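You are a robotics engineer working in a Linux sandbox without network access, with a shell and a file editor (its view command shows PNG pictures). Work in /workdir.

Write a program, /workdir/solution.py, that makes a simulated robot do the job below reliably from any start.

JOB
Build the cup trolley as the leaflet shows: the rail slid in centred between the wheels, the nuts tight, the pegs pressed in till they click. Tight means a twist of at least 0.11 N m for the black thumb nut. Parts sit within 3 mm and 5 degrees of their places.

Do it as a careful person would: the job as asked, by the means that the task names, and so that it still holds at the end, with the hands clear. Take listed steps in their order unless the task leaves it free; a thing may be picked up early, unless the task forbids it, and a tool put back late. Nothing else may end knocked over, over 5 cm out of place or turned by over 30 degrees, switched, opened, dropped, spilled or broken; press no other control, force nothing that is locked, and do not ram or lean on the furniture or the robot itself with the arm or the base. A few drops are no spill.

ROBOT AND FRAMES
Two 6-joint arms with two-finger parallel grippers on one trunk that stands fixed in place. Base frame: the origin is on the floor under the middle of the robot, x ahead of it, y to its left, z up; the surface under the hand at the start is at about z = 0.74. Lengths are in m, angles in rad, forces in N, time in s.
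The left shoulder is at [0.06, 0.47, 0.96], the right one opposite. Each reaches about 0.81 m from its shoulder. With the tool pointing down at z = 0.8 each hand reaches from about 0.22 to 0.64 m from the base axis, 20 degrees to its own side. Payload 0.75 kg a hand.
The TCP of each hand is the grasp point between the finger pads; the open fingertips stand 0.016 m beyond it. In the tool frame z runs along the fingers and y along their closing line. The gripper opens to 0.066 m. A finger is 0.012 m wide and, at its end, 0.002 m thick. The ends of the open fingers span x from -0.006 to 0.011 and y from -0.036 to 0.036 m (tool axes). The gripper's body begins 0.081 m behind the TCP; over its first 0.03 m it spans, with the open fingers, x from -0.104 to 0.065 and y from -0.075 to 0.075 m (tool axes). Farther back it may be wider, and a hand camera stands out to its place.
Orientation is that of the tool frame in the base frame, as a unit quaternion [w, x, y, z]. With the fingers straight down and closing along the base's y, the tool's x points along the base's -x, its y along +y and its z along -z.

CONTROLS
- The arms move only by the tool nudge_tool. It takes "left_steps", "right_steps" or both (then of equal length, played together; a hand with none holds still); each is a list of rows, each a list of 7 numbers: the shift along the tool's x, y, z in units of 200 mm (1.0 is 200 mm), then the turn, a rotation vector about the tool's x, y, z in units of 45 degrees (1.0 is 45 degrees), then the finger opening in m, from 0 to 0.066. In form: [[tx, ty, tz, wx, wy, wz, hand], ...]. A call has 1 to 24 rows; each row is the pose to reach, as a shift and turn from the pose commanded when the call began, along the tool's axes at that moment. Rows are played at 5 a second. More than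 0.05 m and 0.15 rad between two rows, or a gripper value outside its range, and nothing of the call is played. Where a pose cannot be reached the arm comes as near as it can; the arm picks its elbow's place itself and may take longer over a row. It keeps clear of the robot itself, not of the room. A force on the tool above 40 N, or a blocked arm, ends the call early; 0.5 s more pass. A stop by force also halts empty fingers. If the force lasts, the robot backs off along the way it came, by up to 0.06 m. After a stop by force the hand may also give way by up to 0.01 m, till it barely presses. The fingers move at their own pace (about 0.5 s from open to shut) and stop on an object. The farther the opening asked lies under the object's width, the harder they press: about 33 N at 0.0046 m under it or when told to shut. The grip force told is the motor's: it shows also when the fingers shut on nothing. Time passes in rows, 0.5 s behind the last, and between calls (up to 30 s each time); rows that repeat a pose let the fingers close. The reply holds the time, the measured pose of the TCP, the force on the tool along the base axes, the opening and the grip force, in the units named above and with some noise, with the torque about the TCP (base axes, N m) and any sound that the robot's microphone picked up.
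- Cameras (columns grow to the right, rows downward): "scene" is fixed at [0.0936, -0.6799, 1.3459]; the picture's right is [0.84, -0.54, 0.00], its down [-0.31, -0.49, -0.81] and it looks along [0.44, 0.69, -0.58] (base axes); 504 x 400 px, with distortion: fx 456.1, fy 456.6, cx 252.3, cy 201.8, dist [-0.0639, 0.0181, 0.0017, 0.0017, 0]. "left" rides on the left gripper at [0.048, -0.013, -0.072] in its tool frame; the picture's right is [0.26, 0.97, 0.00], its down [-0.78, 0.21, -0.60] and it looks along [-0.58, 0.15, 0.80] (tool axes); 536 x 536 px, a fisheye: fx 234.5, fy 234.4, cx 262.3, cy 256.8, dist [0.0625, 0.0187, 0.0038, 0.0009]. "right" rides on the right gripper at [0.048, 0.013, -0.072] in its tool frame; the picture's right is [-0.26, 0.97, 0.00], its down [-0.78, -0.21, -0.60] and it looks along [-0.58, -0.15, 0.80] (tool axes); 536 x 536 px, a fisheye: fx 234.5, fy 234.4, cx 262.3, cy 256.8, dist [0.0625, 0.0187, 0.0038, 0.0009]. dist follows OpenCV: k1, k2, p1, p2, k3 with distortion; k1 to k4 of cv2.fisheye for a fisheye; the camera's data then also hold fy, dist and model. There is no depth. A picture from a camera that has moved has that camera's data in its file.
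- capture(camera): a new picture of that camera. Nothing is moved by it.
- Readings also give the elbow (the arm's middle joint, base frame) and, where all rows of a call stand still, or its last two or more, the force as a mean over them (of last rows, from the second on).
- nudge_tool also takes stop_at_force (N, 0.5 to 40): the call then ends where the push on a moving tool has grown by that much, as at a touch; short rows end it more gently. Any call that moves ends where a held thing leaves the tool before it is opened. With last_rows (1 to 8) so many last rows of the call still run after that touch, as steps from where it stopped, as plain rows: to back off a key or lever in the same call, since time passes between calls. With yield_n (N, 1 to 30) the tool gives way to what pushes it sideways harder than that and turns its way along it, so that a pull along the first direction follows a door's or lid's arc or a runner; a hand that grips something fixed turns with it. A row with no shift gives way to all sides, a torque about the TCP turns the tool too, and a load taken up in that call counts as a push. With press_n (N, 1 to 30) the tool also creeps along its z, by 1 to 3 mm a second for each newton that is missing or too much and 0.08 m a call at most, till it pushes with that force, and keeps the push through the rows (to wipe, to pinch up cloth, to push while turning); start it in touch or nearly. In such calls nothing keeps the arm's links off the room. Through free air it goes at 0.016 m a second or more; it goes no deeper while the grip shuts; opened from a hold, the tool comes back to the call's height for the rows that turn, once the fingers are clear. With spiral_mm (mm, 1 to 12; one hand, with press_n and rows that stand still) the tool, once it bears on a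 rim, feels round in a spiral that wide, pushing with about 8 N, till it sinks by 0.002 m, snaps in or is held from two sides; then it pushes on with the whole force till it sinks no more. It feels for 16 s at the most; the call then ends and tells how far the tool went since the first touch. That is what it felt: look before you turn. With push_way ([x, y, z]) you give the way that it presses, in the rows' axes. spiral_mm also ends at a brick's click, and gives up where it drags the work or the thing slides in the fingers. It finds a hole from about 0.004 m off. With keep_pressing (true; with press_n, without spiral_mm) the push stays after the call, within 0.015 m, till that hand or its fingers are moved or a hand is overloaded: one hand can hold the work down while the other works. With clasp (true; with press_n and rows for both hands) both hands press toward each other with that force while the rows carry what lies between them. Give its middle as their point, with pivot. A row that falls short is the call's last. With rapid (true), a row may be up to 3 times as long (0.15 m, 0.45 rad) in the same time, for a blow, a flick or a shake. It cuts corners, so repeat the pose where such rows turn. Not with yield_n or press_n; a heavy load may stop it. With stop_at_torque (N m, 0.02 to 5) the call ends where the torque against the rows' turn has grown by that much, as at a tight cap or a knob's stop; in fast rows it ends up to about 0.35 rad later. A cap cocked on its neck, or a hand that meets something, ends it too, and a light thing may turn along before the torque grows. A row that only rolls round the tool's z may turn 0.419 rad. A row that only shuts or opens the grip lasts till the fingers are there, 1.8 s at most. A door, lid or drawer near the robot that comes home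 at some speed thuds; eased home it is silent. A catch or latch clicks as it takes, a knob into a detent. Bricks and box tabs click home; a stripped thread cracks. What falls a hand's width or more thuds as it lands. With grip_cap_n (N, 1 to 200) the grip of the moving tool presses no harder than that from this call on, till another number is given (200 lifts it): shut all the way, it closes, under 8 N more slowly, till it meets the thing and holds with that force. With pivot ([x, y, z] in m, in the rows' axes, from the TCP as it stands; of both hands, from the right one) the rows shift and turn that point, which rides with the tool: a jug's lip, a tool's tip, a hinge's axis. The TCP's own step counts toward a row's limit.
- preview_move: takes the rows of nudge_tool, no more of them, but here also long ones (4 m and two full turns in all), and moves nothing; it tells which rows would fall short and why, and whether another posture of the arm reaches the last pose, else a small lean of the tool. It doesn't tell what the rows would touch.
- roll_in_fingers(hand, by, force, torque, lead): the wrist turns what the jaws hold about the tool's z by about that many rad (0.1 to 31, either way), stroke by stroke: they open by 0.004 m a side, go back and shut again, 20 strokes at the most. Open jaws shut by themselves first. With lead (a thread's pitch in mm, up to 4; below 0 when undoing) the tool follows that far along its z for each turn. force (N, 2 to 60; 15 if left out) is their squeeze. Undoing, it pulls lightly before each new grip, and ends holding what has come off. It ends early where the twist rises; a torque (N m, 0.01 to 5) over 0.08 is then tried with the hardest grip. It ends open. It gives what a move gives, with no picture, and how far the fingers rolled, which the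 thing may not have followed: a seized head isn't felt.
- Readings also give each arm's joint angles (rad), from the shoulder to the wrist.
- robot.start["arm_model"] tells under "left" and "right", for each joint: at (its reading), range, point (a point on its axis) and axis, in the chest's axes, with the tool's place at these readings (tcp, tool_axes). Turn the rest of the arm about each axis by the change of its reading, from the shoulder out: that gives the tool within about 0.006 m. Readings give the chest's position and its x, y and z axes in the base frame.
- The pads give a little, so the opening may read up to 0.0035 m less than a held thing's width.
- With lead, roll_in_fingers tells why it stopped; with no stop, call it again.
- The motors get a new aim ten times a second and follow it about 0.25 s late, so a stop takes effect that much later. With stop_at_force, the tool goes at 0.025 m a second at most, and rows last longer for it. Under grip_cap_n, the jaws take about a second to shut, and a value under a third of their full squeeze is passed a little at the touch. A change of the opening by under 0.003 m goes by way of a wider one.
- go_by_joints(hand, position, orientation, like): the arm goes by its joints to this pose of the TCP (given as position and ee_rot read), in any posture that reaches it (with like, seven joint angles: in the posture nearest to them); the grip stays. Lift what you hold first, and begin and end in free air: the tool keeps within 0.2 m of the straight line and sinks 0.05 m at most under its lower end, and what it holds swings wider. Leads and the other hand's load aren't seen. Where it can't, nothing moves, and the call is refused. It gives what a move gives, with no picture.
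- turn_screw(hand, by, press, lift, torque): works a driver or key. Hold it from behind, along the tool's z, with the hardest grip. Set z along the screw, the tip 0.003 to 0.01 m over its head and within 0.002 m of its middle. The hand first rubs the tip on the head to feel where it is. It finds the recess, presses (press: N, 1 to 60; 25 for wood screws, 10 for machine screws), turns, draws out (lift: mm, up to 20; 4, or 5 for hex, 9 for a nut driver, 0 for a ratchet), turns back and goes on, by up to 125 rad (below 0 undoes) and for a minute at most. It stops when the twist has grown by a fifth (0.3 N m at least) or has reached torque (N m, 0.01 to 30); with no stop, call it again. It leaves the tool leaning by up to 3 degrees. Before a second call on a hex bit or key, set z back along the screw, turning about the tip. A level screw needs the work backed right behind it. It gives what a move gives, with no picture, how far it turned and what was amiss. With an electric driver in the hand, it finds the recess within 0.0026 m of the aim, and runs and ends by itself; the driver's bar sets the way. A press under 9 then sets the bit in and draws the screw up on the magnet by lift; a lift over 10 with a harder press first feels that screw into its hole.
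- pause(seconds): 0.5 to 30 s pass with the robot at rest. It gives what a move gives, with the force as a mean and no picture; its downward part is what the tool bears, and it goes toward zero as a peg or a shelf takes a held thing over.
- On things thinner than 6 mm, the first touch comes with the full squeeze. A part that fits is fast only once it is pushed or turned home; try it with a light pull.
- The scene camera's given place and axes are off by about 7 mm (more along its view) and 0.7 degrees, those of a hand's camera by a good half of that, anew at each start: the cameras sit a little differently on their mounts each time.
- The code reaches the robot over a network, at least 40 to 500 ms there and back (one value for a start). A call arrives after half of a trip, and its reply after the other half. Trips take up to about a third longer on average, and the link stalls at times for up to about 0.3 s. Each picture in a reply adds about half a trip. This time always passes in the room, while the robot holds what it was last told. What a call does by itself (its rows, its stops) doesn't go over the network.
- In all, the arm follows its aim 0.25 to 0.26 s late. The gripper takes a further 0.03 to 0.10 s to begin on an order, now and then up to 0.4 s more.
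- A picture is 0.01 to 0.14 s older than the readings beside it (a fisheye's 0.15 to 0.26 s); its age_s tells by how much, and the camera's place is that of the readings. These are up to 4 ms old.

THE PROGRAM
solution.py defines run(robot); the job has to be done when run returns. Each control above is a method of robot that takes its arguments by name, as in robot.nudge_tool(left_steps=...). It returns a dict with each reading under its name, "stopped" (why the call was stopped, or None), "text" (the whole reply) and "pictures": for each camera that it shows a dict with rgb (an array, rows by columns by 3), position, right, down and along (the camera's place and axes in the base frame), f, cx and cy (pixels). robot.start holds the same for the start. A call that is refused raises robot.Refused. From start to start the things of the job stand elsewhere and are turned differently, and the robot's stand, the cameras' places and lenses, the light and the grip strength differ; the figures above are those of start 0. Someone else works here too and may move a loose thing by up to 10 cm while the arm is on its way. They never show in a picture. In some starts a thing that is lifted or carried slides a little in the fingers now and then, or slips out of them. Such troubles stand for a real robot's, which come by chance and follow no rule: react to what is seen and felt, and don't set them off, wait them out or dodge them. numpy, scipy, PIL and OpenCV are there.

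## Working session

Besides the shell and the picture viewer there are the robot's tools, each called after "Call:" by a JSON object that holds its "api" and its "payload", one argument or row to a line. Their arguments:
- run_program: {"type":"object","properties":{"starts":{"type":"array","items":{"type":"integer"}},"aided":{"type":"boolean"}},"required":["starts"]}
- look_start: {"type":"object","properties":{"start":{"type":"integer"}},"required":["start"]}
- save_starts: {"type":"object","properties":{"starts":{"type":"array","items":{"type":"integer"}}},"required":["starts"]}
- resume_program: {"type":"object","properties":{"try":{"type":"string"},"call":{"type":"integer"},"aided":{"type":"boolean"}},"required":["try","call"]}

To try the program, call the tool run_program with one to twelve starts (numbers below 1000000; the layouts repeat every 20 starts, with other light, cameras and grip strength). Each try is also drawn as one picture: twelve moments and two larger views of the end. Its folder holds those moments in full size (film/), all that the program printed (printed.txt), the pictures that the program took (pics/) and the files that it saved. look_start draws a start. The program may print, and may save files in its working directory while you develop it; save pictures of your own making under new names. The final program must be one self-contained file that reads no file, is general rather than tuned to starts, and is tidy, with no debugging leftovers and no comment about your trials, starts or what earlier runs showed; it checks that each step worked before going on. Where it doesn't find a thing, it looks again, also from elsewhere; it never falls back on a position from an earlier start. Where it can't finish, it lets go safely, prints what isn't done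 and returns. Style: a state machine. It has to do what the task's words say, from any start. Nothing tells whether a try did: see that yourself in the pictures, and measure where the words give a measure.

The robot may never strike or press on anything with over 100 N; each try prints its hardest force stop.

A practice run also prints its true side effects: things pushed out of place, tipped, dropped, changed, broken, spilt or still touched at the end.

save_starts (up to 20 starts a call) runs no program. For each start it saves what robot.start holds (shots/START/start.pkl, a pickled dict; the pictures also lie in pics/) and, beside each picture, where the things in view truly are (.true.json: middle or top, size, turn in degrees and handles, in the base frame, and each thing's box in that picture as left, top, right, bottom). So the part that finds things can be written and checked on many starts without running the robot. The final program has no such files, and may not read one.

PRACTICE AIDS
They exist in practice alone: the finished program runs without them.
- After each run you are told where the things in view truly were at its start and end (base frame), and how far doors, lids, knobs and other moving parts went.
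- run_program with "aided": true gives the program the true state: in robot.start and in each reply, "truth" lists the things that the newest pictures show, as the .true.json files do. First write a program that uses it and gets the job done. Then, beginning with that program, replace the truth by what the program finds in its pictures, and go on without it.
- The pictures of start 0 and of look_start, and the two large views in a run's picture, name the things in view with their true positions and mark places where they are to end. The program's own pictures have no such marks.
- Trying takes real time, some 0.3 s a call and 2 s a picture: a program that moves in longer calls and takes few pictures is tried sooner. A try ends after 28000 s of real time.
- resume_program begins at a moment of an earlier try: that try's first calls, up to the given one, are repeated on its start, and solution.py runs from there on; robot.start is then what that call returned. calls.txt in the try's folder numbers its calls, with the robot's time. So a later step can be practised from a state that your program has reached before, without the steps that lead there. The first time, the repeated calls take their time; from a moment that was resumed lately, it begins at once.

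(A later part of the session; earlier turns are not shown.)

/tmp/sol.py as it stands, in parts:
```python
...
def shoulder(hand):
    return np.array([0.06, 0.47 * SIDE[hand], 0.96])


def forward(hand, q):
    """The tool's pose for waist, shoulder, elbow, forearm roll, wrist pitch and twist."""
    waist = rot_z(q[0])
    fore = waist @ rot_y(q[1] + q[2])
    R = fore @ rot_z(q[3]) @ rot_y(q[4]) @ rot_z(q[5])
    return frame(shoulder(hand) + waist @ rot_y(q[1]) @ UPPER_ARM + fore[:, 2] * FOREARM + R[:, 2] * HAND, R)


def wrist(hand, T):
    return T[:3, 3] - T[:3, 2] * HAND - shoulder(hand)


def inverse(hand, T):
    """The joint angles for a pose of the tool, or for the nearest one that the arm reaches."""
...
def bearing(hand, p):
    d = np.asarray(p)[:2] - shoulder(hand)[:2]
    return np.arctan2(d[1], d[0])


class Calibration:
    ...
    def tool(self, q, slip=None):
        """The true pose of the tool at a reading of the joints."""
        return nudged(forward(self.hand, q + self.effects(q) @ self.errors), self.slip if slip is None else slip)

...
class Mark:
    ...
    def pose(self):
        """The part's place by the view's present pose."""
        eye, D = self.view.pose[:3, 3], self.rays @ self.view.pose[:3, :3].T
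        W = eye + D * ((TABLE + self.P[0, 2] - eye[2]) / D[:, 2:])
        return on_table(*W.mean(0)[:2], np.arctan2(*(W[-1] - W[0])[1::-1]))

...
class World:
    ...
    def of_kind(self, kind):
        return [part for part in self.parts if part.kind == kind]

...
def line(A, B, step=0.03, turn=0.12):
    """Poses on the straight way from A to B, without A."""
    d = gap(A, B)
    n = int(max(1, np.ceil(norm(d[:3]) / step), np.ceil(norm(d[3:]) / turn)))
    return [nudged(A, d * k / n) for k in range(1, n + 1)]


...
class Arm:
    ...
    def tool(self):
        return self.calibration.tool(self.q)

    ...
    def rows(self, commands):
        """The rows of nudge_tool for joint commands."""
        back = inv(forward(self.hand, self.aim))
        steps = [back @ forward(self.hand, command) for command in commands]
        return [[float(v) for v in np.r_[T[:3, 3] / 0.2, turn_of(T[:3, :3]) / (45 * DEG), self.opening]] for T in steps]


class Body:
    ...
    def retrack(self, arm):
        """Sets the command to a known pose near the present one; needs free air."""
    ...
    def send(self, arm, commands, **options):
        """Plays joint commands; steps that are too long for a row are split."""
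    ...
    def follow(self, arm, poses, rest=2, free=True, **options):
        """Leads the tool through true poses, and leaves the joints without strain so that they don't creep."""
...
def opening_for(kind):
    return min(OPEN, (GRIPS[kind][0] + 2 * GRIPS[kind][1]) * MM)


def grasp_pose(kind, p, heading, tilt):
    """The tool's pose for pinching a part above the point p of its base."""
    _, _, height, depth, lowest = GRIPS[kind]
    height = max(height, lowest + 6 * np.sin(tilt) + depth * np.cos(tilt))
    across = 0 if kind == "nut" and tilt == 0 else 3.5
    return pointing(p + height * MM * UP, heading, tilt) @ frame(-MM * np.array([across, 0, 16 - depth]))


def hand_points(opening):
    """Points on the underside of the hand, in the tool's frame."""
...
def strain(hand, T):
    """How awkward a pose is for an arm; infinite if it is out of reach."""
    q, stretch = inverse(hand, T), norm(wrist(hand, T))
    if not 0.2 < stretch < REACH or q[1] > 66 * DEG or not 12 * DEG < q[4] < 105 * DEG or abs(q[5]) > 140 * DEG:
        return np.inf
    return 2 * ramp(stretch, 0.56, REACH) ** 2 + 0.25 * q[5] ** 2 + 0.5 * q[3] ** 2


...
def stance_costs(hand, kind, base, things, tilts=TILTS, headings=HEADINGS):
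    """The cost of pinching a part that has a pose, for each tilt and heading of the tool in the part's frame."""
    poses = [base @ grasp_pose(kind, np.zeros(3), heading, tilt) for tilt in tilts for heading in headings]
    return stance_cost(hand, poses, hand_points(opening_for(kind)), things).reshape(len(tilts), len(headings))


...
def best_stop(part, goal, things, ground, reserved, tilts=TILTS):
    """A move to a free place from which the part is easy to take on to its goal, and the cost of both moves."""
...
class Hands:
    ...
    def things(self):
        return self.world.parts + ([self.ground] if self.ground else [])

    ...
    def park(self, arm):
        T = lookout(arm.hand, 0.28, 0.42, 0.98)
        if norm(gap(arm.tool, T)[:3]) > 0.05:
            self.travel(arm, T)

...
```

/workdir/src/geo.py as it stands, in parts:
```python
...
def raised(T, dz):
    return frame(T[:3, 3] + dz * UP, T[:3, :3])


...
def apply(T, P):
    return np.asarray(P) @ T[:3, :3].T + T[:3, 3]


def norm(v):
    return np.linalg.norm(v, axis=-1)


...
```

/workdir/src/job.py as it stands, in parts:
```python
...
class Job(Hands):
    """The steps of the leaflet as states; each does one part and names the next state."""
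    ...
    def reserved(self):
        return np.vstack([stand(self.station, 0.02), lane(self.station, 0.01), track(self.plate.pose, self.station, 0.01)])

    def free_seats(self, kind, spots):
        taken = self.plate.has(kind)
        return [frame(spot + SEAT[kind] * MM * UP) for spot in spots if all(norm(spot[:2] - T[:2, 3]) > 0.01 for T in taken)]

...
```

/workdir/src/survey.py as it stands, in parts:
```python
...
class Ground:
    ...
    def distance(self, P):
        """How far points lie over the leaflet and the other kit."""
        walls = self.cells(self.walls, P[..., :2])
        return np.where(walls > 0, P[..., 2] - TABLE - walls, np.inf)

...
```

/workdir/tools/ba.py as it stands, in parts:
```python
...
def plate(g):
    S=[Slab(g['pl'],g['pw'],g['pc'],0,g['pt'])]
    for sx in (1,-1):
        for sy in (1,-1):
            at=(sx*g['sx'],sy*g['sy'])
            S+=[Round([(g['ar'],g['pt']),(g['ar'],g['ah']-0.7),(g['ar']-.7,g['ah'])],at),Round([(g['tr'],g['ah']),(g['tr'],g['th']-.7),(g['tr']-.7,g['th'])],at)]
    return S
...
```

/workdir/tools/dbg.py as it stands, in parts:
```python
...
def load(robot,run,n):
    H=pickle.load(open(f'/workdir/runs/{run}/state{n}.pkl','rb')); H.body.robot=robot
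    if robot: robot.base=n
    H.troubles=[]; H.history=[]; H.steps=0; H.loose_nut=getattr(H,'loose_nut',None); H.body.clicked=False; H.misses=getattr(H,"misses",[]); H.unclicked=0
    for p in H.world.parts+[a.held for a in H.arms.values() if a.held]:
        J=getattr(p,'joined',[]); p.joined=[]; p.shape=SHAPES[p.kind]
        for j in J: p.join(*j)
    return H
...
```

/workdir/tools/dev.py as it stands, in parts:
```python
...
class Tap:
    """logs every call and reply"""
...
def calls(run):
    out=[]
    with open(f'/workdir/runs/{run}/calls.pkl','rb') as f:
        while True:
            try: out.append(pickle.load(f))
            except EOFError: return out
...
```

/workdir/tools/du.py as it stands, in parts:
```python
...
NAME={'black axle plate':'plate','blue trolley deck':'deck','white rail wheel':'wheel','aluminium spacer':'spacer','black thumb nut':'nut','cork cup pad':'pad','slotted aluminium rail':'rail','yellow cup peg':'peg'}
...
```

View /workdir/v/a.png

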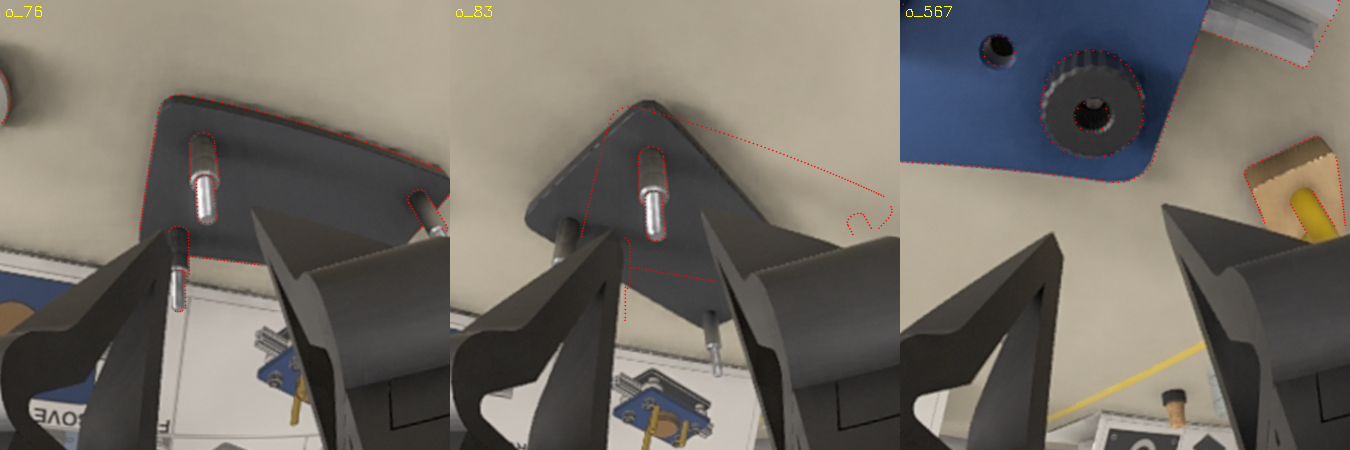

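```bash
cd /workdir; python3 - <<'E'
import sys; sys.path.insert(0,'/workdir/tools')
from dbg import *
H=load(None,'027_start35',564); nut=H.world.of_kind('nut')[0]; seat=H.free_seats('nut',STUDS)[0]; goal=H.plate.pose@seat; th=H.things(); oth=[t for t in th if t is not nut]
print([(p.kind,(p.xy*1e3).round()) for p in H.world.parts], 'dist',H.plate.distance(nut.pose[:3,3]), [round(p.distance(nut.pose[:3,3])*1e3) for p in H.world.parts])
for hand in SIDE:
    c=stance_costs(hand,'nut',nut.pose,oth); print(hand,c.min(1),stance_costs(hand,'nut',goal,oth,TILTS[:1]).min())
r=best_stop(nut,goal,th,H.ground,H.reserved(),TILTS[:1]); print(r[0],r[1].cost,r[1].hand,r[1].goal[:2,3])
H=load(None,'027_start34',131); sp=H.world.of_kind('spacer')[0]; th=H.things(); oth=[t for t in th if t is not sp]
print([(p.kind,(p.xy*1e3).round()) for p in H.world.parts],[round(norm(sp.xy-shoulder(h)[:2]),3) for h in SIDE])
for hand in SIDE:
    print(hand,stance_costs(hand,'spacer',sp.pose,oth).min(1),stance_costs(hand,'spacer',sp.pose,oth[:-1]+[oth[0]]).min(1))
    for t in (31,37,43,50,55):
        T=grasp_pose('spacer',sp.pose[:3,3],bearing(hand,sp.xy),t*DEG); P=apply(T,hand_points(opening_for('spacer'))); print('  ',t,norm(wrist(hand,T)).round(3),norm(wrist(hand,raised(T,0.07))).round(3),inverse(hand,T)/DEG,(P[:,2].min()-TABLE)*1e3,H.ground.distance(P).min())
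w=H.ground.walls; im=cv2.applyColorMap(np.uint8(w/0.22*255),cv2.COLORMAP_JET); im[H.ground.bare>0]//=2
for p in H.world.parts: cv2.circle(im,tuple(int(v) for v in ((p.xy-BENCH[0])/CELL)[::-1]),4,(255,255,255))
cv2.imwrite('v/a.png',im[::-1,::-1])
E
```

```text
[('nut', array([390.,  79.])), ('holder', array([357., 190.])), ('pad', array([ 322., -181.])), ('peg', array([348., 159.])), ('peg', array([358., 190.])), ('peg', array([368., 220.])), ('plate', array([359., -12.]))] dist 0.016228901095634088 [-10, 65, 241, 85, 110, 137, 16]
left [2.5 1.7 2.4 3.4 4.5 5.7 7.1] inf
right [ inf  inf 31.7 35.7 36.7 37.9 40.1] 1.692172665143532
34.34729481212757 32.654370928447946 right [ 0.4 -0.2]
[('nut', array([425., 166.])), ('nut', array([557.,  31.])), ('nut', array([456., 237.])), ('wheel', array([ 506., -245.])), ('wheel', array([ 617., -161.])), ('rail', array([ 361., -229.])), ('wheel', array([669., -81.])), ('deck', array([618., 198.])), ('wheel', array([ 696., -288.])), ('holder', array([383., 246.])), ('nut', array([ 421., -321.])), ('pad', array([479., 121.])), ('plate', array([405., -13.])), ('spacer', array([659.,   1.])), ('peg', array([381., 278.])), ('peg', array([383., 246.])), ('peg', array([385., 214.]))] [np.float64(0.761), np.float64(0.762)]
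left [inf inf inf inf inf inf inf] [inf inf inf inf inf inf inf]
   31 0.656 0.656 [-38.1  81.3  11.2  -0.   56.5   0. ] 0.7274428876349326 inf
   37 0.638 0.637 [-38.1  82.4  11.2  -0.   49.4   0. ] 0.5972774652720503 inf
   43 0.621 0.619 [-38.1  83.8  11.2  -0.   42.    0. ] 0.47700245990622836 inf
   50 0.605 0.601 [-38.1  83.1  16.4  -0.   30.5   0. ] 0.350933335321546 inf
   55 0.596 0.59 [-38.1  76.8  32.2  -0.   16.    0. ] 0.27127193356657475 inf
right [inf inf inf inf inf inf inf] [inf inf inf inf inf inf inf]
   31 0.656 0.657 [38.1 81.3 11.2 -0.  56.5  0. ] 0.7274428876349326 inf
   37 0.638 0.638 [38.1 82.4 11.2 -0.  49.4  0. ] 0.5972774652720503 inf
   43 0.622 0.62 [38.1 83.8 11.2 -0.  42.   0. ] 0.47700245990622836 inf
   50 0.606 0.602 [38.1 85.6 11.2 -0.  33.1  0. ] 0.350933335321546 inf
   55 0.596 0.59 [38.1 77.1 31.5 -0.  16.4  0. ] 0.27127193356657475 inf
```

View /workdir/v/a.png

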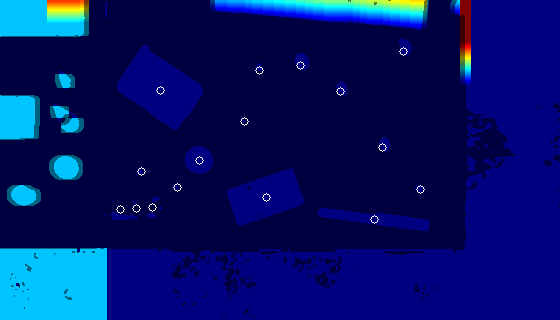

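```bash
cd /workdir; python3 - <<'E'
import sys; sys.path.insert(0,'/workdir/tools')
from dbg import *
import json,glob
C=calls('027_start34'); m=C[0][2]['arm_model']['right']
print([ (j['range']) for j in (m['joints'] if isinstance(m,dict) else m)])
far=[]
for s in range(20):
    for f in glob.glob(f'/workdir/shots/{s}/pics/*scene*.true.json'):
        d=json.load(open(f)); d=d if isinstance(d,list) else d.get('things',d)
        for t in d:
            if NAME.get(t['name']): far.append((round(float(min(norm(np.array(t['centre'][:2])-shoulder(h)[:2]) for h in SIDE)),3),s,NAME[t['name']]))
print(sorted(far)[::-1][:22])
H=load(None,'027_start34',131); th=H.things()
for p in H.world.of_kind('wheel')+H.world.of_kind('deck'): print(p.xy,[stance_costs(h,p.kind,p.pose,[t for t in th if t is not p]).min(1) for h in SIDE])
for kind in ('spacer','wheel','nut','pad'):
  for t in (31,37,43,49,53,57):
    r=[r for r in np.arange(0.6,0.8,0.002) for T in [grasp_pose(kind,np.array([0.06+r,-0.47,TABLE]),0,t*DEG)] if np.isfinite(strain('right',T))]
    T=grasp_pose(kind,np.array([0.06+max(r),-0.47,TABLE]),0,t*DEG); P=apply(T,hand_points(0.03)); print(kind,t,round(max(r),3),inverse('right',T)[[1,2,4]]/DEG,round((P[108:,2].min()-TABLE)*1e3),end=' | ')
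  print()
E
grep -h "isn't where it was$" -B3 runs/02[457]*/log.txt | grep "take" | cut -c1-60
```

```text
 take pad [399.2  37.8] left cost 0.1 tilt 0 head 367
 take wheel [ 415.8 -272.7] right cost 0.0 tilt 0 head 1
 take rail [ 380.5 -322. ] right cost 0.9 tilt 0 head 58
 take spacer [ 650.8 -322.4] right cost 38.0 tilt 10 head 1
 take peg [309.2 152.1] left cost 4.9 tilt 10 head 322
 take peg [308.3 154.7] left cost 4.5 tilt 10 head 322
 take spacer [ 418.1 -342.4] right cost 2.6 tilt 0 head 2
 take wheel [ 437.4 -209.2] right cost 1.3 tilt 10 head 0
 take spacer [616.7 -71.4] right cost 9.2 tilt 31 head -5
 take nut [389.5  78.9] right cost 32.7 tilt 18 head -5
 take nut [389.2  78.6] right cost 34.7 tilt 18 head -5
 take nut [389.2  78.9] right cost 33.7 tilt 18 head -5
 take nut [389.   79.2] right cost 33.8 tilt 18 head -5Traceback (most recent call last):
  File "<stdin>", line 5, in <module>
KeyError: 'joints'
```

```bash
cd /workdir; python3 - <<'E'
import sys; sys.path.insert(0,'/workdir/tools')
from dbg import *
import json,glob,re
C=calls('027_start34'); m=C[0][2]['arm_model']['right']
print(re.findall(r"'range': \[[^\]]*\]",str(m)))
far=[]
for s in range(20):
    for f in glob.glob(f'/workdir/shots/{s}/pics/*scene*.true.json'):
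        d=json.load(open(f)); d=d if isinstance(d,list) else d.get('things',d)
        for t in d:
            if NAME.get(t['name']): far.append((round(float(min(norm(np.array(t['centre'][:2])-shoulder(h)[:2]) for h in SIDE)),3),s,NAME[t['name']]))
print(sorted(far)[::-1][:22])
H=load(None,'027_start34',131); th=H.things()
for p in H.world.of_kind('wheel')+H.world.of_kind('deck'): print(p.xy*1e3,[stance_costs(h,p.kind,p.pose,[t for t in th if t is not p]).min(1).min() for h in SIDE])
for kind in ('spacer','wheel'):
  for t in (31,37,43,49,53,57):
    r=[r for r in np.arange(0.6,0.8,0.002) for T in [grasp_pose(kind,np.array([0.06+r,-0.47,TABLE]),0,t*DEG)] if np.isfinite(strain('right',T))]
    T=grasp_pose(kind,np.array([0.06+max(r),-0.47,TABLE]),0,t*DEG); P=apply(T,hand_points(0.03)); print(kind,t,round(max(r),3),inverse('right',T)[[1,2,4]]/DEG,round((P[108:,2].min()-TABLE)*1e3),end=' | ')
  print()
E
```

```text
["'range': [[-3.05433, 3.05433]"]
[(0.72, 14, 'wheel'), (0.684, 14, 'spacer'), (0.683, 14, 'spacer'), (0.682, 8, 'wheel'), (0.68, 2, 'wheel'), (0.679, 0, 'wheel'), (0.673, 8, 'nut'), (0.671, 13, 'nut'), (0.671, 7, 'spacer'), (0.666, 0, 'pad'), (0.665, 17, 'deck'), (0.662, 14, 'nut'), (0.661, 15, 'plate'), (0.659, 14, 'wheel'), (0.658, 2, 'wheel'), (0.649, 11, 'spacer'), (0.645, 1, 'plate'), (0.639, 19, 'plate'), (0.639, 15, 'nut'), (0.639, 1, 'nut'), (0.637, 4, 'wheel'), (0.637, 3, 'plate')]
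[ 505.9 -245.2] [np.float64(inf), np.float64(0.002339546933010213)]
[ 616.7 -160.8] [np.float64(inf), np.float64(1.5400786220833251)]
[668.6 -80.8] [np.float64(inf), np.float64(inf)]
[ 696.5 -287.8] [np.float64(inf), np.float64(2.4016690940430943)]
[618.3 198.2] [np.float64(0.9445357660788047), np.float64(inf)]
spacer 31 0.688 [65.7 43.2 40. ] 44 | spacer 37 0.702 [65.7 45.8 31.5] 34 | spacer 43 0.714 [65.8 48.4 22.8] 24 | spacer 49 0.722 [65.8 51.8 13.5] 14 | Traceback (most recent call last):
  File "<stdin>", line 18, in <module>
ValueError: max() iterable argument is empty
```

```bash
cd /workdir; python3 - <<'E'
import sys; sys.path.insert(0,'/workdir/tools')
from dev import *
C=calls('027_start34'); m=C[0][2]['arm_model']['right']
print({k:(np.round(np.array(v)/np.pi*180,1).tolist() if k in('range','at') else None) for k,v in m.items()})
import glob
mx=0
for run in ('027_start34','027_start37','027_start35'):
    for c in calls(run)[1:]:
        if isinstance(c[2],dict) and 'left_joint angles' in c[2]:
            for h in ('left','right'):
                j=c[2][h+'_joint angles']; mx=max(mx,j[1])
    print(run,mx*180/np.pi)
E
sed -n '/take deck/,/take deck/p' runs/027_start37/log.txt | grep -v "^  T\|^   peg" | cut -c1-170 | head -40
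```

```text
{'at': [41.8, 12.7, 0.0, 84.8, -0.0, 83.3, 41.7], 'range': [[-175.0, 175.0], [-104.0, 70.0], [0.0, 0.0], [2.0, 178.0], [-175.0, 175.0], [-105.0, 126.0], [-175.0, 175.0]], 'point': None, 'axis': None, 'slides': None, 'tcp': None, 'tool_axes': None}
027_start34 63.1972448029298
027_start37 66.29121689663624
027_start35 66.29121689663624
 take deck [565.6  38.1] left cost 6.5 tilt 31 head -23
 L260 l deck 0.70 [-2.2 -0.8  0.3]
   at [ 0.7 -0.7 -0.2]
 L263 l deck 0.60 [ 0.2  1.5 -0.4]
   lost track [ 0.3 48.6  9.4  6.1 -5.4 -2.8]
 L265 l held 0.76 [-0.5  0.2  0.4 -0.3  0.2 -0.4] w39.2 T plate[345,-79,28]y-71t0 rail[345,-79,28]y-71t0 deck[555,42,22]y-124t3
STOPPED 266 stopped in row 3 (left hand): the arm was blocked; the commanded pose is now the measured one
deck: the arm was stopped on its way
== 266 recover t 569
 L272 l deck 0.77 [-0.2 -0.3 -0.6]
== 272 survey t 580
== 291 centre_rail t 619
 L295 r plate 0.78 [0.1 1.  0. ]
   rail 0.84 -0.5
== 295 deck t 644
 take deck [540.7  57.4] left cost 4.5 tilt 25 head -39
```

```bash
cd /workdir; grep -h -A6 "take deck" runs/02[457]*/log.txt | grep "take deck\|lost track\|STOPPED" | cut -c1-90; sed -n '/^== 489/,/^== /p' runs/027_start37/log.txt | grep -v "^  T" | cut -c1-150 | head -12;  grep -A12 "L546" runs/027_start36/log.txt | cut -c1-250; python3 - <<'E'
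import sys; sys.path.insert(0,'/workdir/tools')
from dbg import *
def show(run,ns,h):
    C=calls(run)
    for n in ns:
        k,a,r=C[n]
        if k=='nudge_tool': print(n,len(a[h+'_steps']),np.round(np.array(a[h+'_steps'])[[0,-1],:3]*200,1).tolist(),np.round(r[h+'_position'],4).tolist(),(np.array(r[h+'_joint angles'])/DEG).round(1),r[h+'_wrist_force'],r['stopped'],[l[:200] for l in r['text'].splitlines() if 'short' in l or 'reach' in l])
show('027_start36',range(550,560),'left'); show('027_start37',range(492,500),'right')
E
```

```text
 take deck [562.3 224.5] left cost 0.3 tilt 0 head 326
 take deck [535.4 236.2] left cost 0.3 tilt 0 head 41
STOPPED 392 stopped in row 13 (left hand): the held thing left the tool; the commanded pos
 take deck [568.  238.1] left cost 0.1 tilt 0 head 355
 take deck [528.3 136.4] left cost 0.7 tilt 10 head 365
 take deck [585.4 234.4] left cost 0.8 tilt 10 head 339
 take deck [563.4 209.7] left cost 0.5 tilt 0 head 342
 take deck [564.5 164.8] left cost 2.1 tilt 18 head 331
 take deck [518.2  96.6] left cost 2.2 tilt 18 head -33
 take deck [539.9 261.4] left cost 0.1 tilt 0 head -24
 take deck [513.8 172.6] left cost 0.2 tilt 0 head -42
 take deck [580.3 197.3] left cost 0.6 tilt 10 head 20
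 take deck [523.5 201.5] left cost 0.2 tilt 0 head -42
 take deck [565.6  38.1] left cost 6.5 tilt 31 head -23
   lost track [ 0.3 48.6  9.4  6.1 -5.4 -2.8]
STOPPED 266 stopped in row 3 (left hand): the arm was blocked; the commanded pose is now t
 take deck [540.7  57.4] left cost 4.5 tilt 25 head -39
== 489 nuts t 989
 take nut [423.8  -9. ] right cost 3.6 tilt 0 head -9
 L493 r nut 0.97 [-0.4 -0.   0. ]
   lost track [ -1.6  14.7 -41.5  -1.4  30.1   4.3]
   at [ 0.1 -1.9 -1.4]
 L500 r nut 0.91 [ 1.2 -0.3  0. ]
 L504 r plate 0.73 [-0.   0.4 -0. ] held 0.92 [ 0.1 -0.   0.   0.  -0.   0. ] w18.8
== 508 tighten t 1036
 L546 l nut 1.00 [-0.   0.4  0. ]
   at [-0.5 -0.2 -0.2]
 L549 l nut 0.68 [ 0.4 -0.5 -0. ]
 L553 l plate 0.85 [-0.4  0.8 -0.3] held 0.96 [ 0.5 -0.3 -0.4 -0.  -0.   0. ] w18.5
STOPPED 554 stopped in row 5 (left hand): the force on the tool passed its limit at 40 N (the readings are from after the stop); the commanded pose is now the measured one
== 556 tighten t 1123
  T plate[321,48,28]y-56t0 spacer[331,-13,16]y51t0 wheel[374,16,29]y-166t0 spacer[310,109,16]y-71t0 wheel[331,-13,29]y-10t0 spacer[374,17,16]y91t0 wheel[311,109,29]y-83t0 spacer[268,79,16]y82t0 wheel[268,80,29]y-10t0 rail[320,48,28]y-56t0 deck[321,48
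 L559 l plate 0.84 [-0.1  0.9  0.1]
   nut 0.92 [-0.1 -0.3  4.9] [ 0.7 -1.  -1.2] [25.5] 0.02 turned 10.8
 L568 l plate 0.85 [0.3 0.8 0.6]
   nut 0.87 [-0.1 -0.3  3.9] [0.4 0.6 0.3] [19.3] 0.06 turned 16.4
 L573 l plate 0.83 [0.  0.3 0.2]
   nut 0.88 [-0.  -0.3  3. ] [0.5 1.1 0.1] [13.9] 0.02 turned 22.0
550 7 [[-2.3, 1.7, -16.2], [-0.5, -1.1, -30.4]] [0.3565, 0.1719, 0.7911] [ 44.7  30.1   0.  101.4   1.1  50.3 -53.2] [3.5, -4.0, -1.1] None []
551 24 [[-3.4, 2.8, -29.4], [-93.4, 22.0, -53.9]] [0.369, 0.0773, 0.8499] [51.3 37.1  0.  75.2  1.5 69.6 72.1] [-7.2, 10.8, -0.4] None []
552 16 [[1.1, -4.4, -0.1], [10.7, -54.3, 10.2]] [0.3769, 0.0229, 0.8288] [ 54.2  49.1   0.   57.    1.3  75.6 143.3] [2.8, -5.2, -1.0] None []
554 5 [[-2.3, 4.1, 18.9], [0.8, 1.6, 9.6]] [0.3754, 0.0229, 0.8174] [ 54.4  49.8   0.   57.8   1.2  74.2 154.4] [-3.4, 3.4, -0.3] stopped in row 5 (left hand): the force on the tool passed its limit at 40 N (the readings are from after the stop); the commanded pose is now the measured one []
555 24 [[2.5, -2.0, -14.5], [-2.8, 2.6, 21.5]] [0.3763, 0.0226, 0.8155] [ 54.3  50.7   0.   56.5   1.2  75.2 -21.8] [3.2, -4.8, 16.9] None []
556 18 [[0.2, -0.1, 0.2], [-2.8, 2.4, -24.8]] [0.3758, 0.0231, 0.8147] [  54.4   49.7    0.    58.5    1.    73.2 -148.5] [9.3, -13.5, 2.4] None []
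557 1 [[0.0, 0.0, 0.0], [0.0, 0.0, 0.0]] [0.3754, 0.0229, 0.8147] [  54.4   49.7    0.    58.5    1.2   73.2 -149.1] [4.4, -6.9, -2.3] None []
558 16 [[0.0, 0.0, 0.0], [0.0, 0.0, 0.0]] [0.3754, 0.0233, 0.8143] [ 54.4  49.6   0.   58.7   1.1  73.  160.5] [7.6, -9.7, -1.9] None []
492 21 [[1.1, 1.8, -0.4], [-251.9, 364.0, 159.2]] [0.4236, -0.0116, 0.7956] [51.9 62.2  0.  37.8 -0.9 81.   6.7] [1.1, 1.8, -0.4] None []
494 8 [[4.5, -0.1, 29.1], [-0.4, 0.9, 39.1]] [0.4255, -0.0106, 0.7611] [51.8 66.3  0.  36.3 -0.8 78.6  6.6] [-6.3, -8.3, 0.3] None []
495 4 [[-1.3, 3.8, -9.5], [2.3, 1.0, 3.5]] [0.4215, -0.0122, 0.7546] [51.9 65.1  0.  40.  -0.6 76.   6.4] [-4.9, -5.7, -1.8] None []
496 4 [[4.2, -0.3, 12.9], [0.0, -0.1, 0.1]] [0.4219, -0.0123, 0.756] [51.9 65.1  0.  39.7 -0.6 76.3  6.3] [-0.5, -1.1, -0.3] None []
497 4 [[4.1, -0.9, 13.0], [0.0, -0.0, 0.1]] [0.4214, -0.0133, 0.7547] [51.9 64.9  0.  40.4 -0.8 75.9  6.3] [-3.7, -3.7, -1.4] None []
498 4 [[4.1, -2.0, 13.1], [0.0, 0.0, 0.1]] [0.4233, -0.0134, 0.7563] [51.7 64.9  0.  40.  -0.7 76.1  6.4] [-7.1, -8.2, -0.2] None []
499 2 [[0.0, 0.0, 0.0], [0.0, 0.0, 0.0]] [0.4231, -0.013, 0.7566] [51.8 64.9  0.  40.  -0.7 76.1  6.4] [-0.6, -1.6, 0.3] None []
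```

```bash
cd /workdir; for s in 30 31 32 35 36 37; do echo "$s: $(grep "^   rail\|^   pair" runs/027_start$s/log.txt | tr -s ' ' | tr '\n' ';' | cut -c1-330)"; done; for s in 30 31 32 35 36 37; do echo "$s: $(grep "^   press\|^   lean\|^   pad\|^   deck" runs/027_start$s/log.txt | sed 's/array//; s/np.float64//; s/press \([0-9]*\) \[.* \([0-9.]*\) *\]/\1:\2/' | tr -s ' ' | tr '\n' ';' | cut -c1-420)"; done
cat > solution.py <<'E'
import sys; sys.path.insert(0,'/workdir/tools')
from dbg import *
def run(robot):
    robot=Tap(robot); H=Job(robot); arm=H.arms['right']; b=H.body; b.retrack(arm)
    T=forward('right',np.array([20,50,50,0,50,0])*DEG); b.follow(arm,line(arm.tool,T))
    for q in ([20,64,30,0,45,0],[20,65.5,30,0,45,0],[20,66.5,30,0,45,0],[20,68,30,0,45,0],[20,69.5,30,0,45,0],[20,64,22,0,45,0],[20,64,16,0,45,0],[20,64,45,0,8,0],[20,64,45,0,2,0]):
        q=np.array(q)*DEG; r=robot.preview_move(right_steps=arm.rows([arm.aim+(q-arm.aim)*k/6 for k in range(1,7)])); print(q/DEG,r['text'][:260])
    for q in ([20,64,26,0,30,0],[20,66,26,0,30,0],[20,68,26,0,30,0],[20,69.5,26,0,30,0],[20,60,26,0,30,0]):
        q=np.array(q)*DEG; LIMITS[1,1]=70*DEG; b.send(arm,[arm.aim+(q-arm.aim)*k/6 for k in range(1,7)]+[q]*3); print(q/DEG,arm.q/DEG,np.array(arm.joints)/DEG,b.reply['stopped'])
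E
```

```text
30:  pair 5.4 [-0.4 0.5]; pair 6.8 [0.1 0.1]; rail 0.82 -42.0; rail 0.74 0.7; rail 0.71 -0.0;
31:  pair 5.8 [-0. -0.1]; pair 7.0 [ 0.1 -0.3]; rail 0.87 -40.7; rail 0.88 -0.6; rail 0.64 -1.3; rail 0.80 0.9;
32:  pair -7.4 [-3.5 6.8]; pair 7.3 [ 0.1 -0.2]; pair 7.2 [ 0. -0.2]; rail 0.81 -41.9; rail 0.78 -1.7; rail 0.76 -1.5; rail 0.70 -1.2; rail 0.66 -1.9; rail 0.72 -1.5; rail 0.66 -1.0;
35:  pair 6.6 [0.2 0.5]; pair 7.7 [ 0. -0.3]; rail 0.84 -40.0; rail 0.84 -0.9;
36:  pair 6.8 [ 0.2 -0. ]; pair -7.3 [-1.3 5.2]; pair 6.4 [-0.3 0.9]; rail 0.79 -39.6; rail 0.57 -2.1; rail 0.60 -1.8; rail 0.81 -1.4; rail 0.65 -1.4; rail 0.64 -1.4; rail 0.68 -0.6; rail 0.75 -0.5;
37:  pair 7.0 [-0. -0.3]; pair 6.5 [ 0. -0.3]; rail 0.82 -41.5; rail 0.75 -0.6; rail 0.84 -0.5; rail 0.65 -1.3; rail 0.71 -0.5;
30:  deck 0.78 [ 0. -0. 0.1]; pad 0.96 [0.3 0.1 1.1]; 5:39.7; 7:35.5; lean ((0.93), ([ 0.1, -0.4])); 5:37.3; 7:37.3; lean ((0.94), ([0.6, 0.3])); 5:39.6; 7:36.1; lean ((0.83), ([-0.4, 0.3]));
31:  deck 0.80 [-0. -0. 0.1]; pad 0.98 [0.5 0.3 0.5]; 5:38.5; 7:38.5; 9:38.5; 11:35.4; lean ((0.93), ([-0.7, -0.1])); 5:39.2; 7:35.3; lean ((0.92), ([0.8, 0. ])); 5:38.5; 7:38.4; 9:34.2; lean ((0.79), ([-0.3, -0.1]));
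32:  deck 0.82 [0. 0. 0.]; pad 0.98 [ 0.2 -0.1 0.4]; 5:; 7:38.7; 9:35.7; lean ((0.94), ([-0.6, 0.6])); 5:38.4; 7:38.4; 9:38.2; 11:37.9; 13:34.9; lean ((0.93), ([1. , 0.6])); 5:35.8; lean ((0.91), ([-0.2, 0.2]));
35:  deck 0.77 [-0. -0. -0.];
36:  deck 0.79 [-0. -0. -0.]; pad 0.94 [ 0. -0.5 0.3]; 5:38.7; 7:38.5; 9:38.6; 11:; lean ((0.94), ([-0.4, 0.2])); 5:38.6; 7:38.6; 9:; lean ((0.9), ([0. , 0.2])); 5:; 7:38.2; 9:38.2; 11:; 13:; 15:36.8; lean ((0.93), ([-0.2, 0.3]));
37:  deck 0.79 [ 0. -0. -0.]; pad 0.92 [ 0.1 -0.5 0.2]; 5:39.9; 7:35.5; lean ((0.83), ([ 0. , -0.7])); 5:; 7:35.6; lean ((0.86), ([-0.2, 0.2])); 5:38.1; 7:34.5; lean ((0.73), ([-3.3, -4.9]));
```

Call:
{"api": "run_program", "payload": {
  "starts": [30],
  "aided": true
}}

```text
start 30: the program ran to its end; ended at 23 s after 16 calls; force stops 1, the hardest at 40 N; side effects: none; picture: runs/028_start30/film.png
truly, at the start (base frame, m): black axle plate middle [0.523, -0.121, 0.768], turned -120.0 degrees; aluminium spacer middle [0.369, 0.047, 0.744], turned 145.0 degrees; white rail wheel middle [0.383, -0.171, 0.748], turned -86.0 degrees; aluminium spacer middle [0.424, -0.338, 0.744], turned -172.0 degrees; white rail wheel middle [0.453, -0.277, 0.748], turned -85.0 degrees; aluminium spacer middle [0.562, -0.377, 0.744], turned 106.0 degrees; white rail wheel middle [0.458, -0.395, 0.748], turned -73.0 degrees; aluminium spacer middle [0.466, -0.449, 0.744], turned -104.0 degrees; white rail wheel middle [0.556, -0.292, 0.748], turned -57.0 degrees; slotted aluminium rail middle [0.309, -0.371, 0.75], turned -113.0 degrees; blue trolley deck middle [0.519, 0.101, 0.752], turned -87.0 degrees; cork cup pad middle [0.286, -0.202, 0.748], turned -103.0 degrees; black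 thumb nut middle [0.353, 0.112, 0.747], turned -120.0 degrees; black thumb nut middle [0.418, 0.12, 0.747], turned -74.0 degrees; black thumb nut middle [0.361, -0.057, 0.747], turned 173.0 degrees; black thumb nut middle [0.391, -0.109, 0.747], turned -74.0 degrees
truly, at the end (base frame, m): black axle plate middle [0.523, -0.121, 0.768], turned -120.0 degrees; aluminium spacer middle [0.369, 0.047, 0.744], turned 145.0 degrees; white rail wheel middle [0.383, -0.171, 0.748], turned -86.0 degrees; aluminium spacer middle [0.424, -0.338, 0.744], turned -172.0 degrees; white rail wheel middle [0.453, -0.277, 0.748], turned -85.0 degrees; aluminium spacer middle [0.562, -0.377, 0.744], turned 106.0 degrees; white rail wheel middle [0.458, -0.395, 0.748], turned -73.0 degrees; aluminium spacer middle [0.466, -0.449, 0.744], turned -104.0 degrees; white rail wheel middle [0.556, -0.292, 0.748], turned -57.0 degrees; slotted aluminium rail middle [0.309, -0.371, 0.75], turned -113.0 degrees; blue trolley deck middle [0.519, 0.101, 0.752], turned -87.0 degrees; cork cup pad middle [0.286, -0.202, 0.748], turned -103.0 degrees; black thumb nut middle [0.353, 0.112, 0.747], turned -120.0 degrees; black thumb nut middle [0.418, 0.12, 0.747], turned -74.0 degrees; black thumb nut middle [0.361, -0.057, 0.747], turned 173.0 degrees; black thumb nut middle [0.391, -0.109, 0.747], turned -74.0 degrees
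STOPPED 2 stopped in row 15 (right hand): the force on the tool passed its limit at 40 N (the readings are from after the stop); the commanded pose is now the measured one
[20. 64. 30.  0. 45.  0.] every row is in reach
[20.  65.5 30.   0.  45.   0. ] every row is in reach
[20.  66.5 30.   0.  45.   0. ] every row is in reach
[20. 68. 30.  0. 45.  0.] every row is in reach
[20.  69.5 30.   0.  45.   0. ] every row is in reach
[20. 64. 22.  0. 45.  0.] every row is in reach
[20. 64. 16.  0. 45.  0.] every row is in reach
[20. 64. 45.  0.  8.  0.] every row is in reach
[20. 64. 45.  0.  2.  0.] every row is in reach
[20. 64. 26.  0. 30.  0.] [20.2 63.8 27.2 -0.1 29.9  0.3] [20.2 63.9  0.  26.9 -0.2 30.3  0.4] None
[20. 66. 26.  0. 30.  0.] [20.2 64.3 26.6  0.2 29.6 -0.8] [20.2 64.3  0.  26.5 -0.1 29.7 -0.5] None
[20. 68. 26.  0. 30.  0.] [20.2 64.3 26.9 -0.3 28.7 -0.6] [20.3 64.4  0.  26.7 -0.4 28.9 -0.5] None
[20.  69.5 26.   0.  30.   0. ] [20.4 64.9 26.2 -0.6 28.2 -1.2] [20.4 65.   0.  25.9 -0.6 28.4 -1.2] None
[20. 60. 26.  0. 30.  0.] [20.2 61.2 28.7  0.4 28.9 -0.1] [20.2 61.3  0.  28.4  0.2 29.2  0.1] None
```

```bash
cd /workdir; cat > solution.py <<'E'
import sys; sys.path.insert(0,'/workdir/tools')
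from dbg import *
def run(robot):
    robot=Tap(robot); H=Job(robot); arm=H.arms['right']; b=H.body; b.retrack(arm); H.park(H.arms['left']); LIMITS[1,1]=70*DEG; LIMITS[0,2]=10*DEG
    T=forward('right',np.array([62,50,40,0,70,0])*DEG); print(T[:3,3]); b.follow(arm,line(arm.tool,T))
    for q in ([62,60,30,0,60,0],[62,64,28,0,60,0],[62,66,28,0,60,0],[62,68,28,0,60,0],[62,69.5,28,0,60,0],[62,66,22,0,60,0],[62,66,18,0,60,0],[62,60,30,0,60,0],[62,50,40,0,70,0]):
        q=np.array(q)*DEG; b.send(arm,[arm.aim+(q-arm.aim)*k/4 for k in range(1,5)]+[q]*3); print(q/DEG,arm.q/DEG,np.array(arm.joints)/DEG,b.reply['stopped'],arm.tool[:3,3]*1e3)
E
python3 - <<'E'
import sys; sys.path.insert(0,'/workdir/tools')
from dbg import *
for q in ([62,50,40,0,70,0],[62,69.5,28,0,60,0],[62,66,18,0,60,0]): print(forward('right',np.array(q)*DEG)[:3,3]*1e3)
E
```

```text
[358.8  91.9 919.5]
[377.2 126.7 785.5]
[395.2 160.5 897.3]
```

```bash
cd /workdir; sed -i 's/,0,60,0\]/,0,35,0]/g' solution.py; python3 - <<'E'
import sys; sys.path.insert(0,'/workdir/tools')
from dbg import *
for q in ([62,69.5,28,0,35,0],[62,66,18,0,35,0]): print(forward('right',np.array(q)*DEG)[:3,3]*1e3)
E
```

```text
[410.5 189.2 835.1]
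[422.1 211.1 962.1]
```

Call:
{"api": "run_program", "payload": {
  "starts": [30],
  "aided": true
}}

```text
start 30: the program ran to its end; ended at 31 s after 12 calls; force stops 0; side effects: none; picture: runs/029_start30/film.png
truly, at the start (base frame, m): black axle plate middle [0.523, -0.121, 0.768], turned -120.0 degrees; aluminium spacer middle [0.369, 0.047, 0.744], turned 145.0 degrees; white rail wheel middle [0.383, -0.171, 0.748], turned -86.0 degrees; aluminium spacer middle [0.424, -0.338, 0.744], turned -172.0 degrees; white rail wheel middle [0.453, -0.277, 0.748], turned -85.0 degrees; aluminium spacer middle [0.562, -0.377, 0.744], turned 106.0 degrees; white rail wheel middle [0.458, -0.395, 0.748], turned -73.0 degrees; aluminium spacer middle [0.466, -0.449, 0.744], turned -104.0 degrees; white rail wheel middle [0.556, -0.292, 0.748], turned -57.0 degrees; slotted aluminium rail middle [0.309, -0.371, 0.75], turned -113.0 degrees; blue trolley deck middle [0.519, 0.101, 0.752], turned -87.0 degrees; cork cup pad middle [0.286, -0.202, 0.748], turned -103.0 degrees; black thumb nut middle [0.353, 0.112, 0.747], turned -120.0 degrees; black thumb nut middle [0.418, 0.12, 0.747], turned -74.0 degrees; black thumb nut middle [0.361, -0.057, 0.747], turned 173.0 degrees; black thumb nut middle [0.391, -0.109, 0.747], turned -74.0 degrees
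truly, at the end (base frame, m): black axle plate middle [0.523, -0.121, 0.768], turned -120.0 degrees; aluminium spacer middle [0.369, 0.047, 0.744], turned 145.0 degrees; white rail wheel middle [0.383, -0.171, 0.748], turned -86.0 degrees; aluminium spacer middle [0.424, -0.338, 0.744], turned -172.0 degrees; white rail wheel middle [0.453, -0.277, 0.748], turned -85.0 degrees; aluminium spacer middle [0.562, -0.377, 0.744], turned 106.0 degrees; white rail wheel middle [0.458, -0.395, 0.748], turned -73.0 degrees; aluminium spacer middle [0.466, -0.449, 0.744], turned -104.0 degrees; white rail wheel middle [0.556, -0.292, 0.748], turned -57.0 degrees; slotted aluminium rail middle [0.309, -0.371, 0.75], turned -113.0 degrees; blue trolley deck middle [0.519, 0.101, 0.752], turned -87.0 degrees; cork cup pad middle [0.286, -0.202, 0.748], turned -103.0 degrees; black thumb nut middle [0.353, 0.112, 0.747], turned -120.0 degrees; black thumb nut middle [0.418, 0.12, 0.747], turned -74.0 degrees; black thumb nut middle [0.361, -0.057, 0.747], turned 173.0 degrees; black thumb nut middle [0.391, -0.109, 0.747], turned -74.0 degrees
[0.4 0.1 0.9]
[62. 60. 30.  0. 35.  0.] [62.  60.6 30.6 -0.5 35.6  0.4] [62.  60.5  0.  30.8 -0.5 35.5  0.4] None [412.8 192.4 929.5]
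[62. 64. 28.  0. 35.  0.] [62.  64.4 28.9 -0.6 35.   0.5] [62.  64.5  0.  28.7 -0.6 35.2  0.4] None [413.9 194.1 894.2]
[62. 66. 28.  0. 35.  0.] [62.  66.9 27.9 -0.3 35.1  0.3] [62.  67.   0.  27.8 -0.4 35.1  0.4] None [412.9 193.4 869.4]
[62. 68. 28.  0. 35.  0.] [62.  68.6 28.  -0.5 35.5  0.5] [62.  68.5  0.  28.2 -0.4 35.3  0.4] None [411.2 189.8 846. ]
[62.  69.5 28.   0.  35.   0. ] [62.  68.6 28.6 -0.4 34.6  0.4] [62.1 68.7  0.  28.4 -0.4 34.9  0.4] None [411.  189.9 843.1]
[62. 66. 22.  0. 35.  0.] [62.1 67.3 23.1 -0.5 35.   0.6] [62.  67.3  0.  23.2 -0.4 35.   0.4] None [418.3 203.2 902.7]
[62. 66. 18.  0. 35.  0.] [62.  65.5 18.7 -0.2 35.3 -0. ] [62.  65.7  0.  18.3 -0.1 35.6 -0.1] None [421.3 209.9 961.8]
[62. 60. 30.  0. 35.  0.] [62.  62.5 31.2  0.  34.4 -0.2] [62.  62.7  0.  30.9 -0.1 34.6 -0.1] None [412.  192.5 902.5]
[62. 50. 40.  0. 70.  0.] [62.1 53.  40.1 -0.1 69.5  0.1] [62.1 53.   0.  40.1 -0.1 69.6  0.1] None [357.7  90.6 886.1]
```

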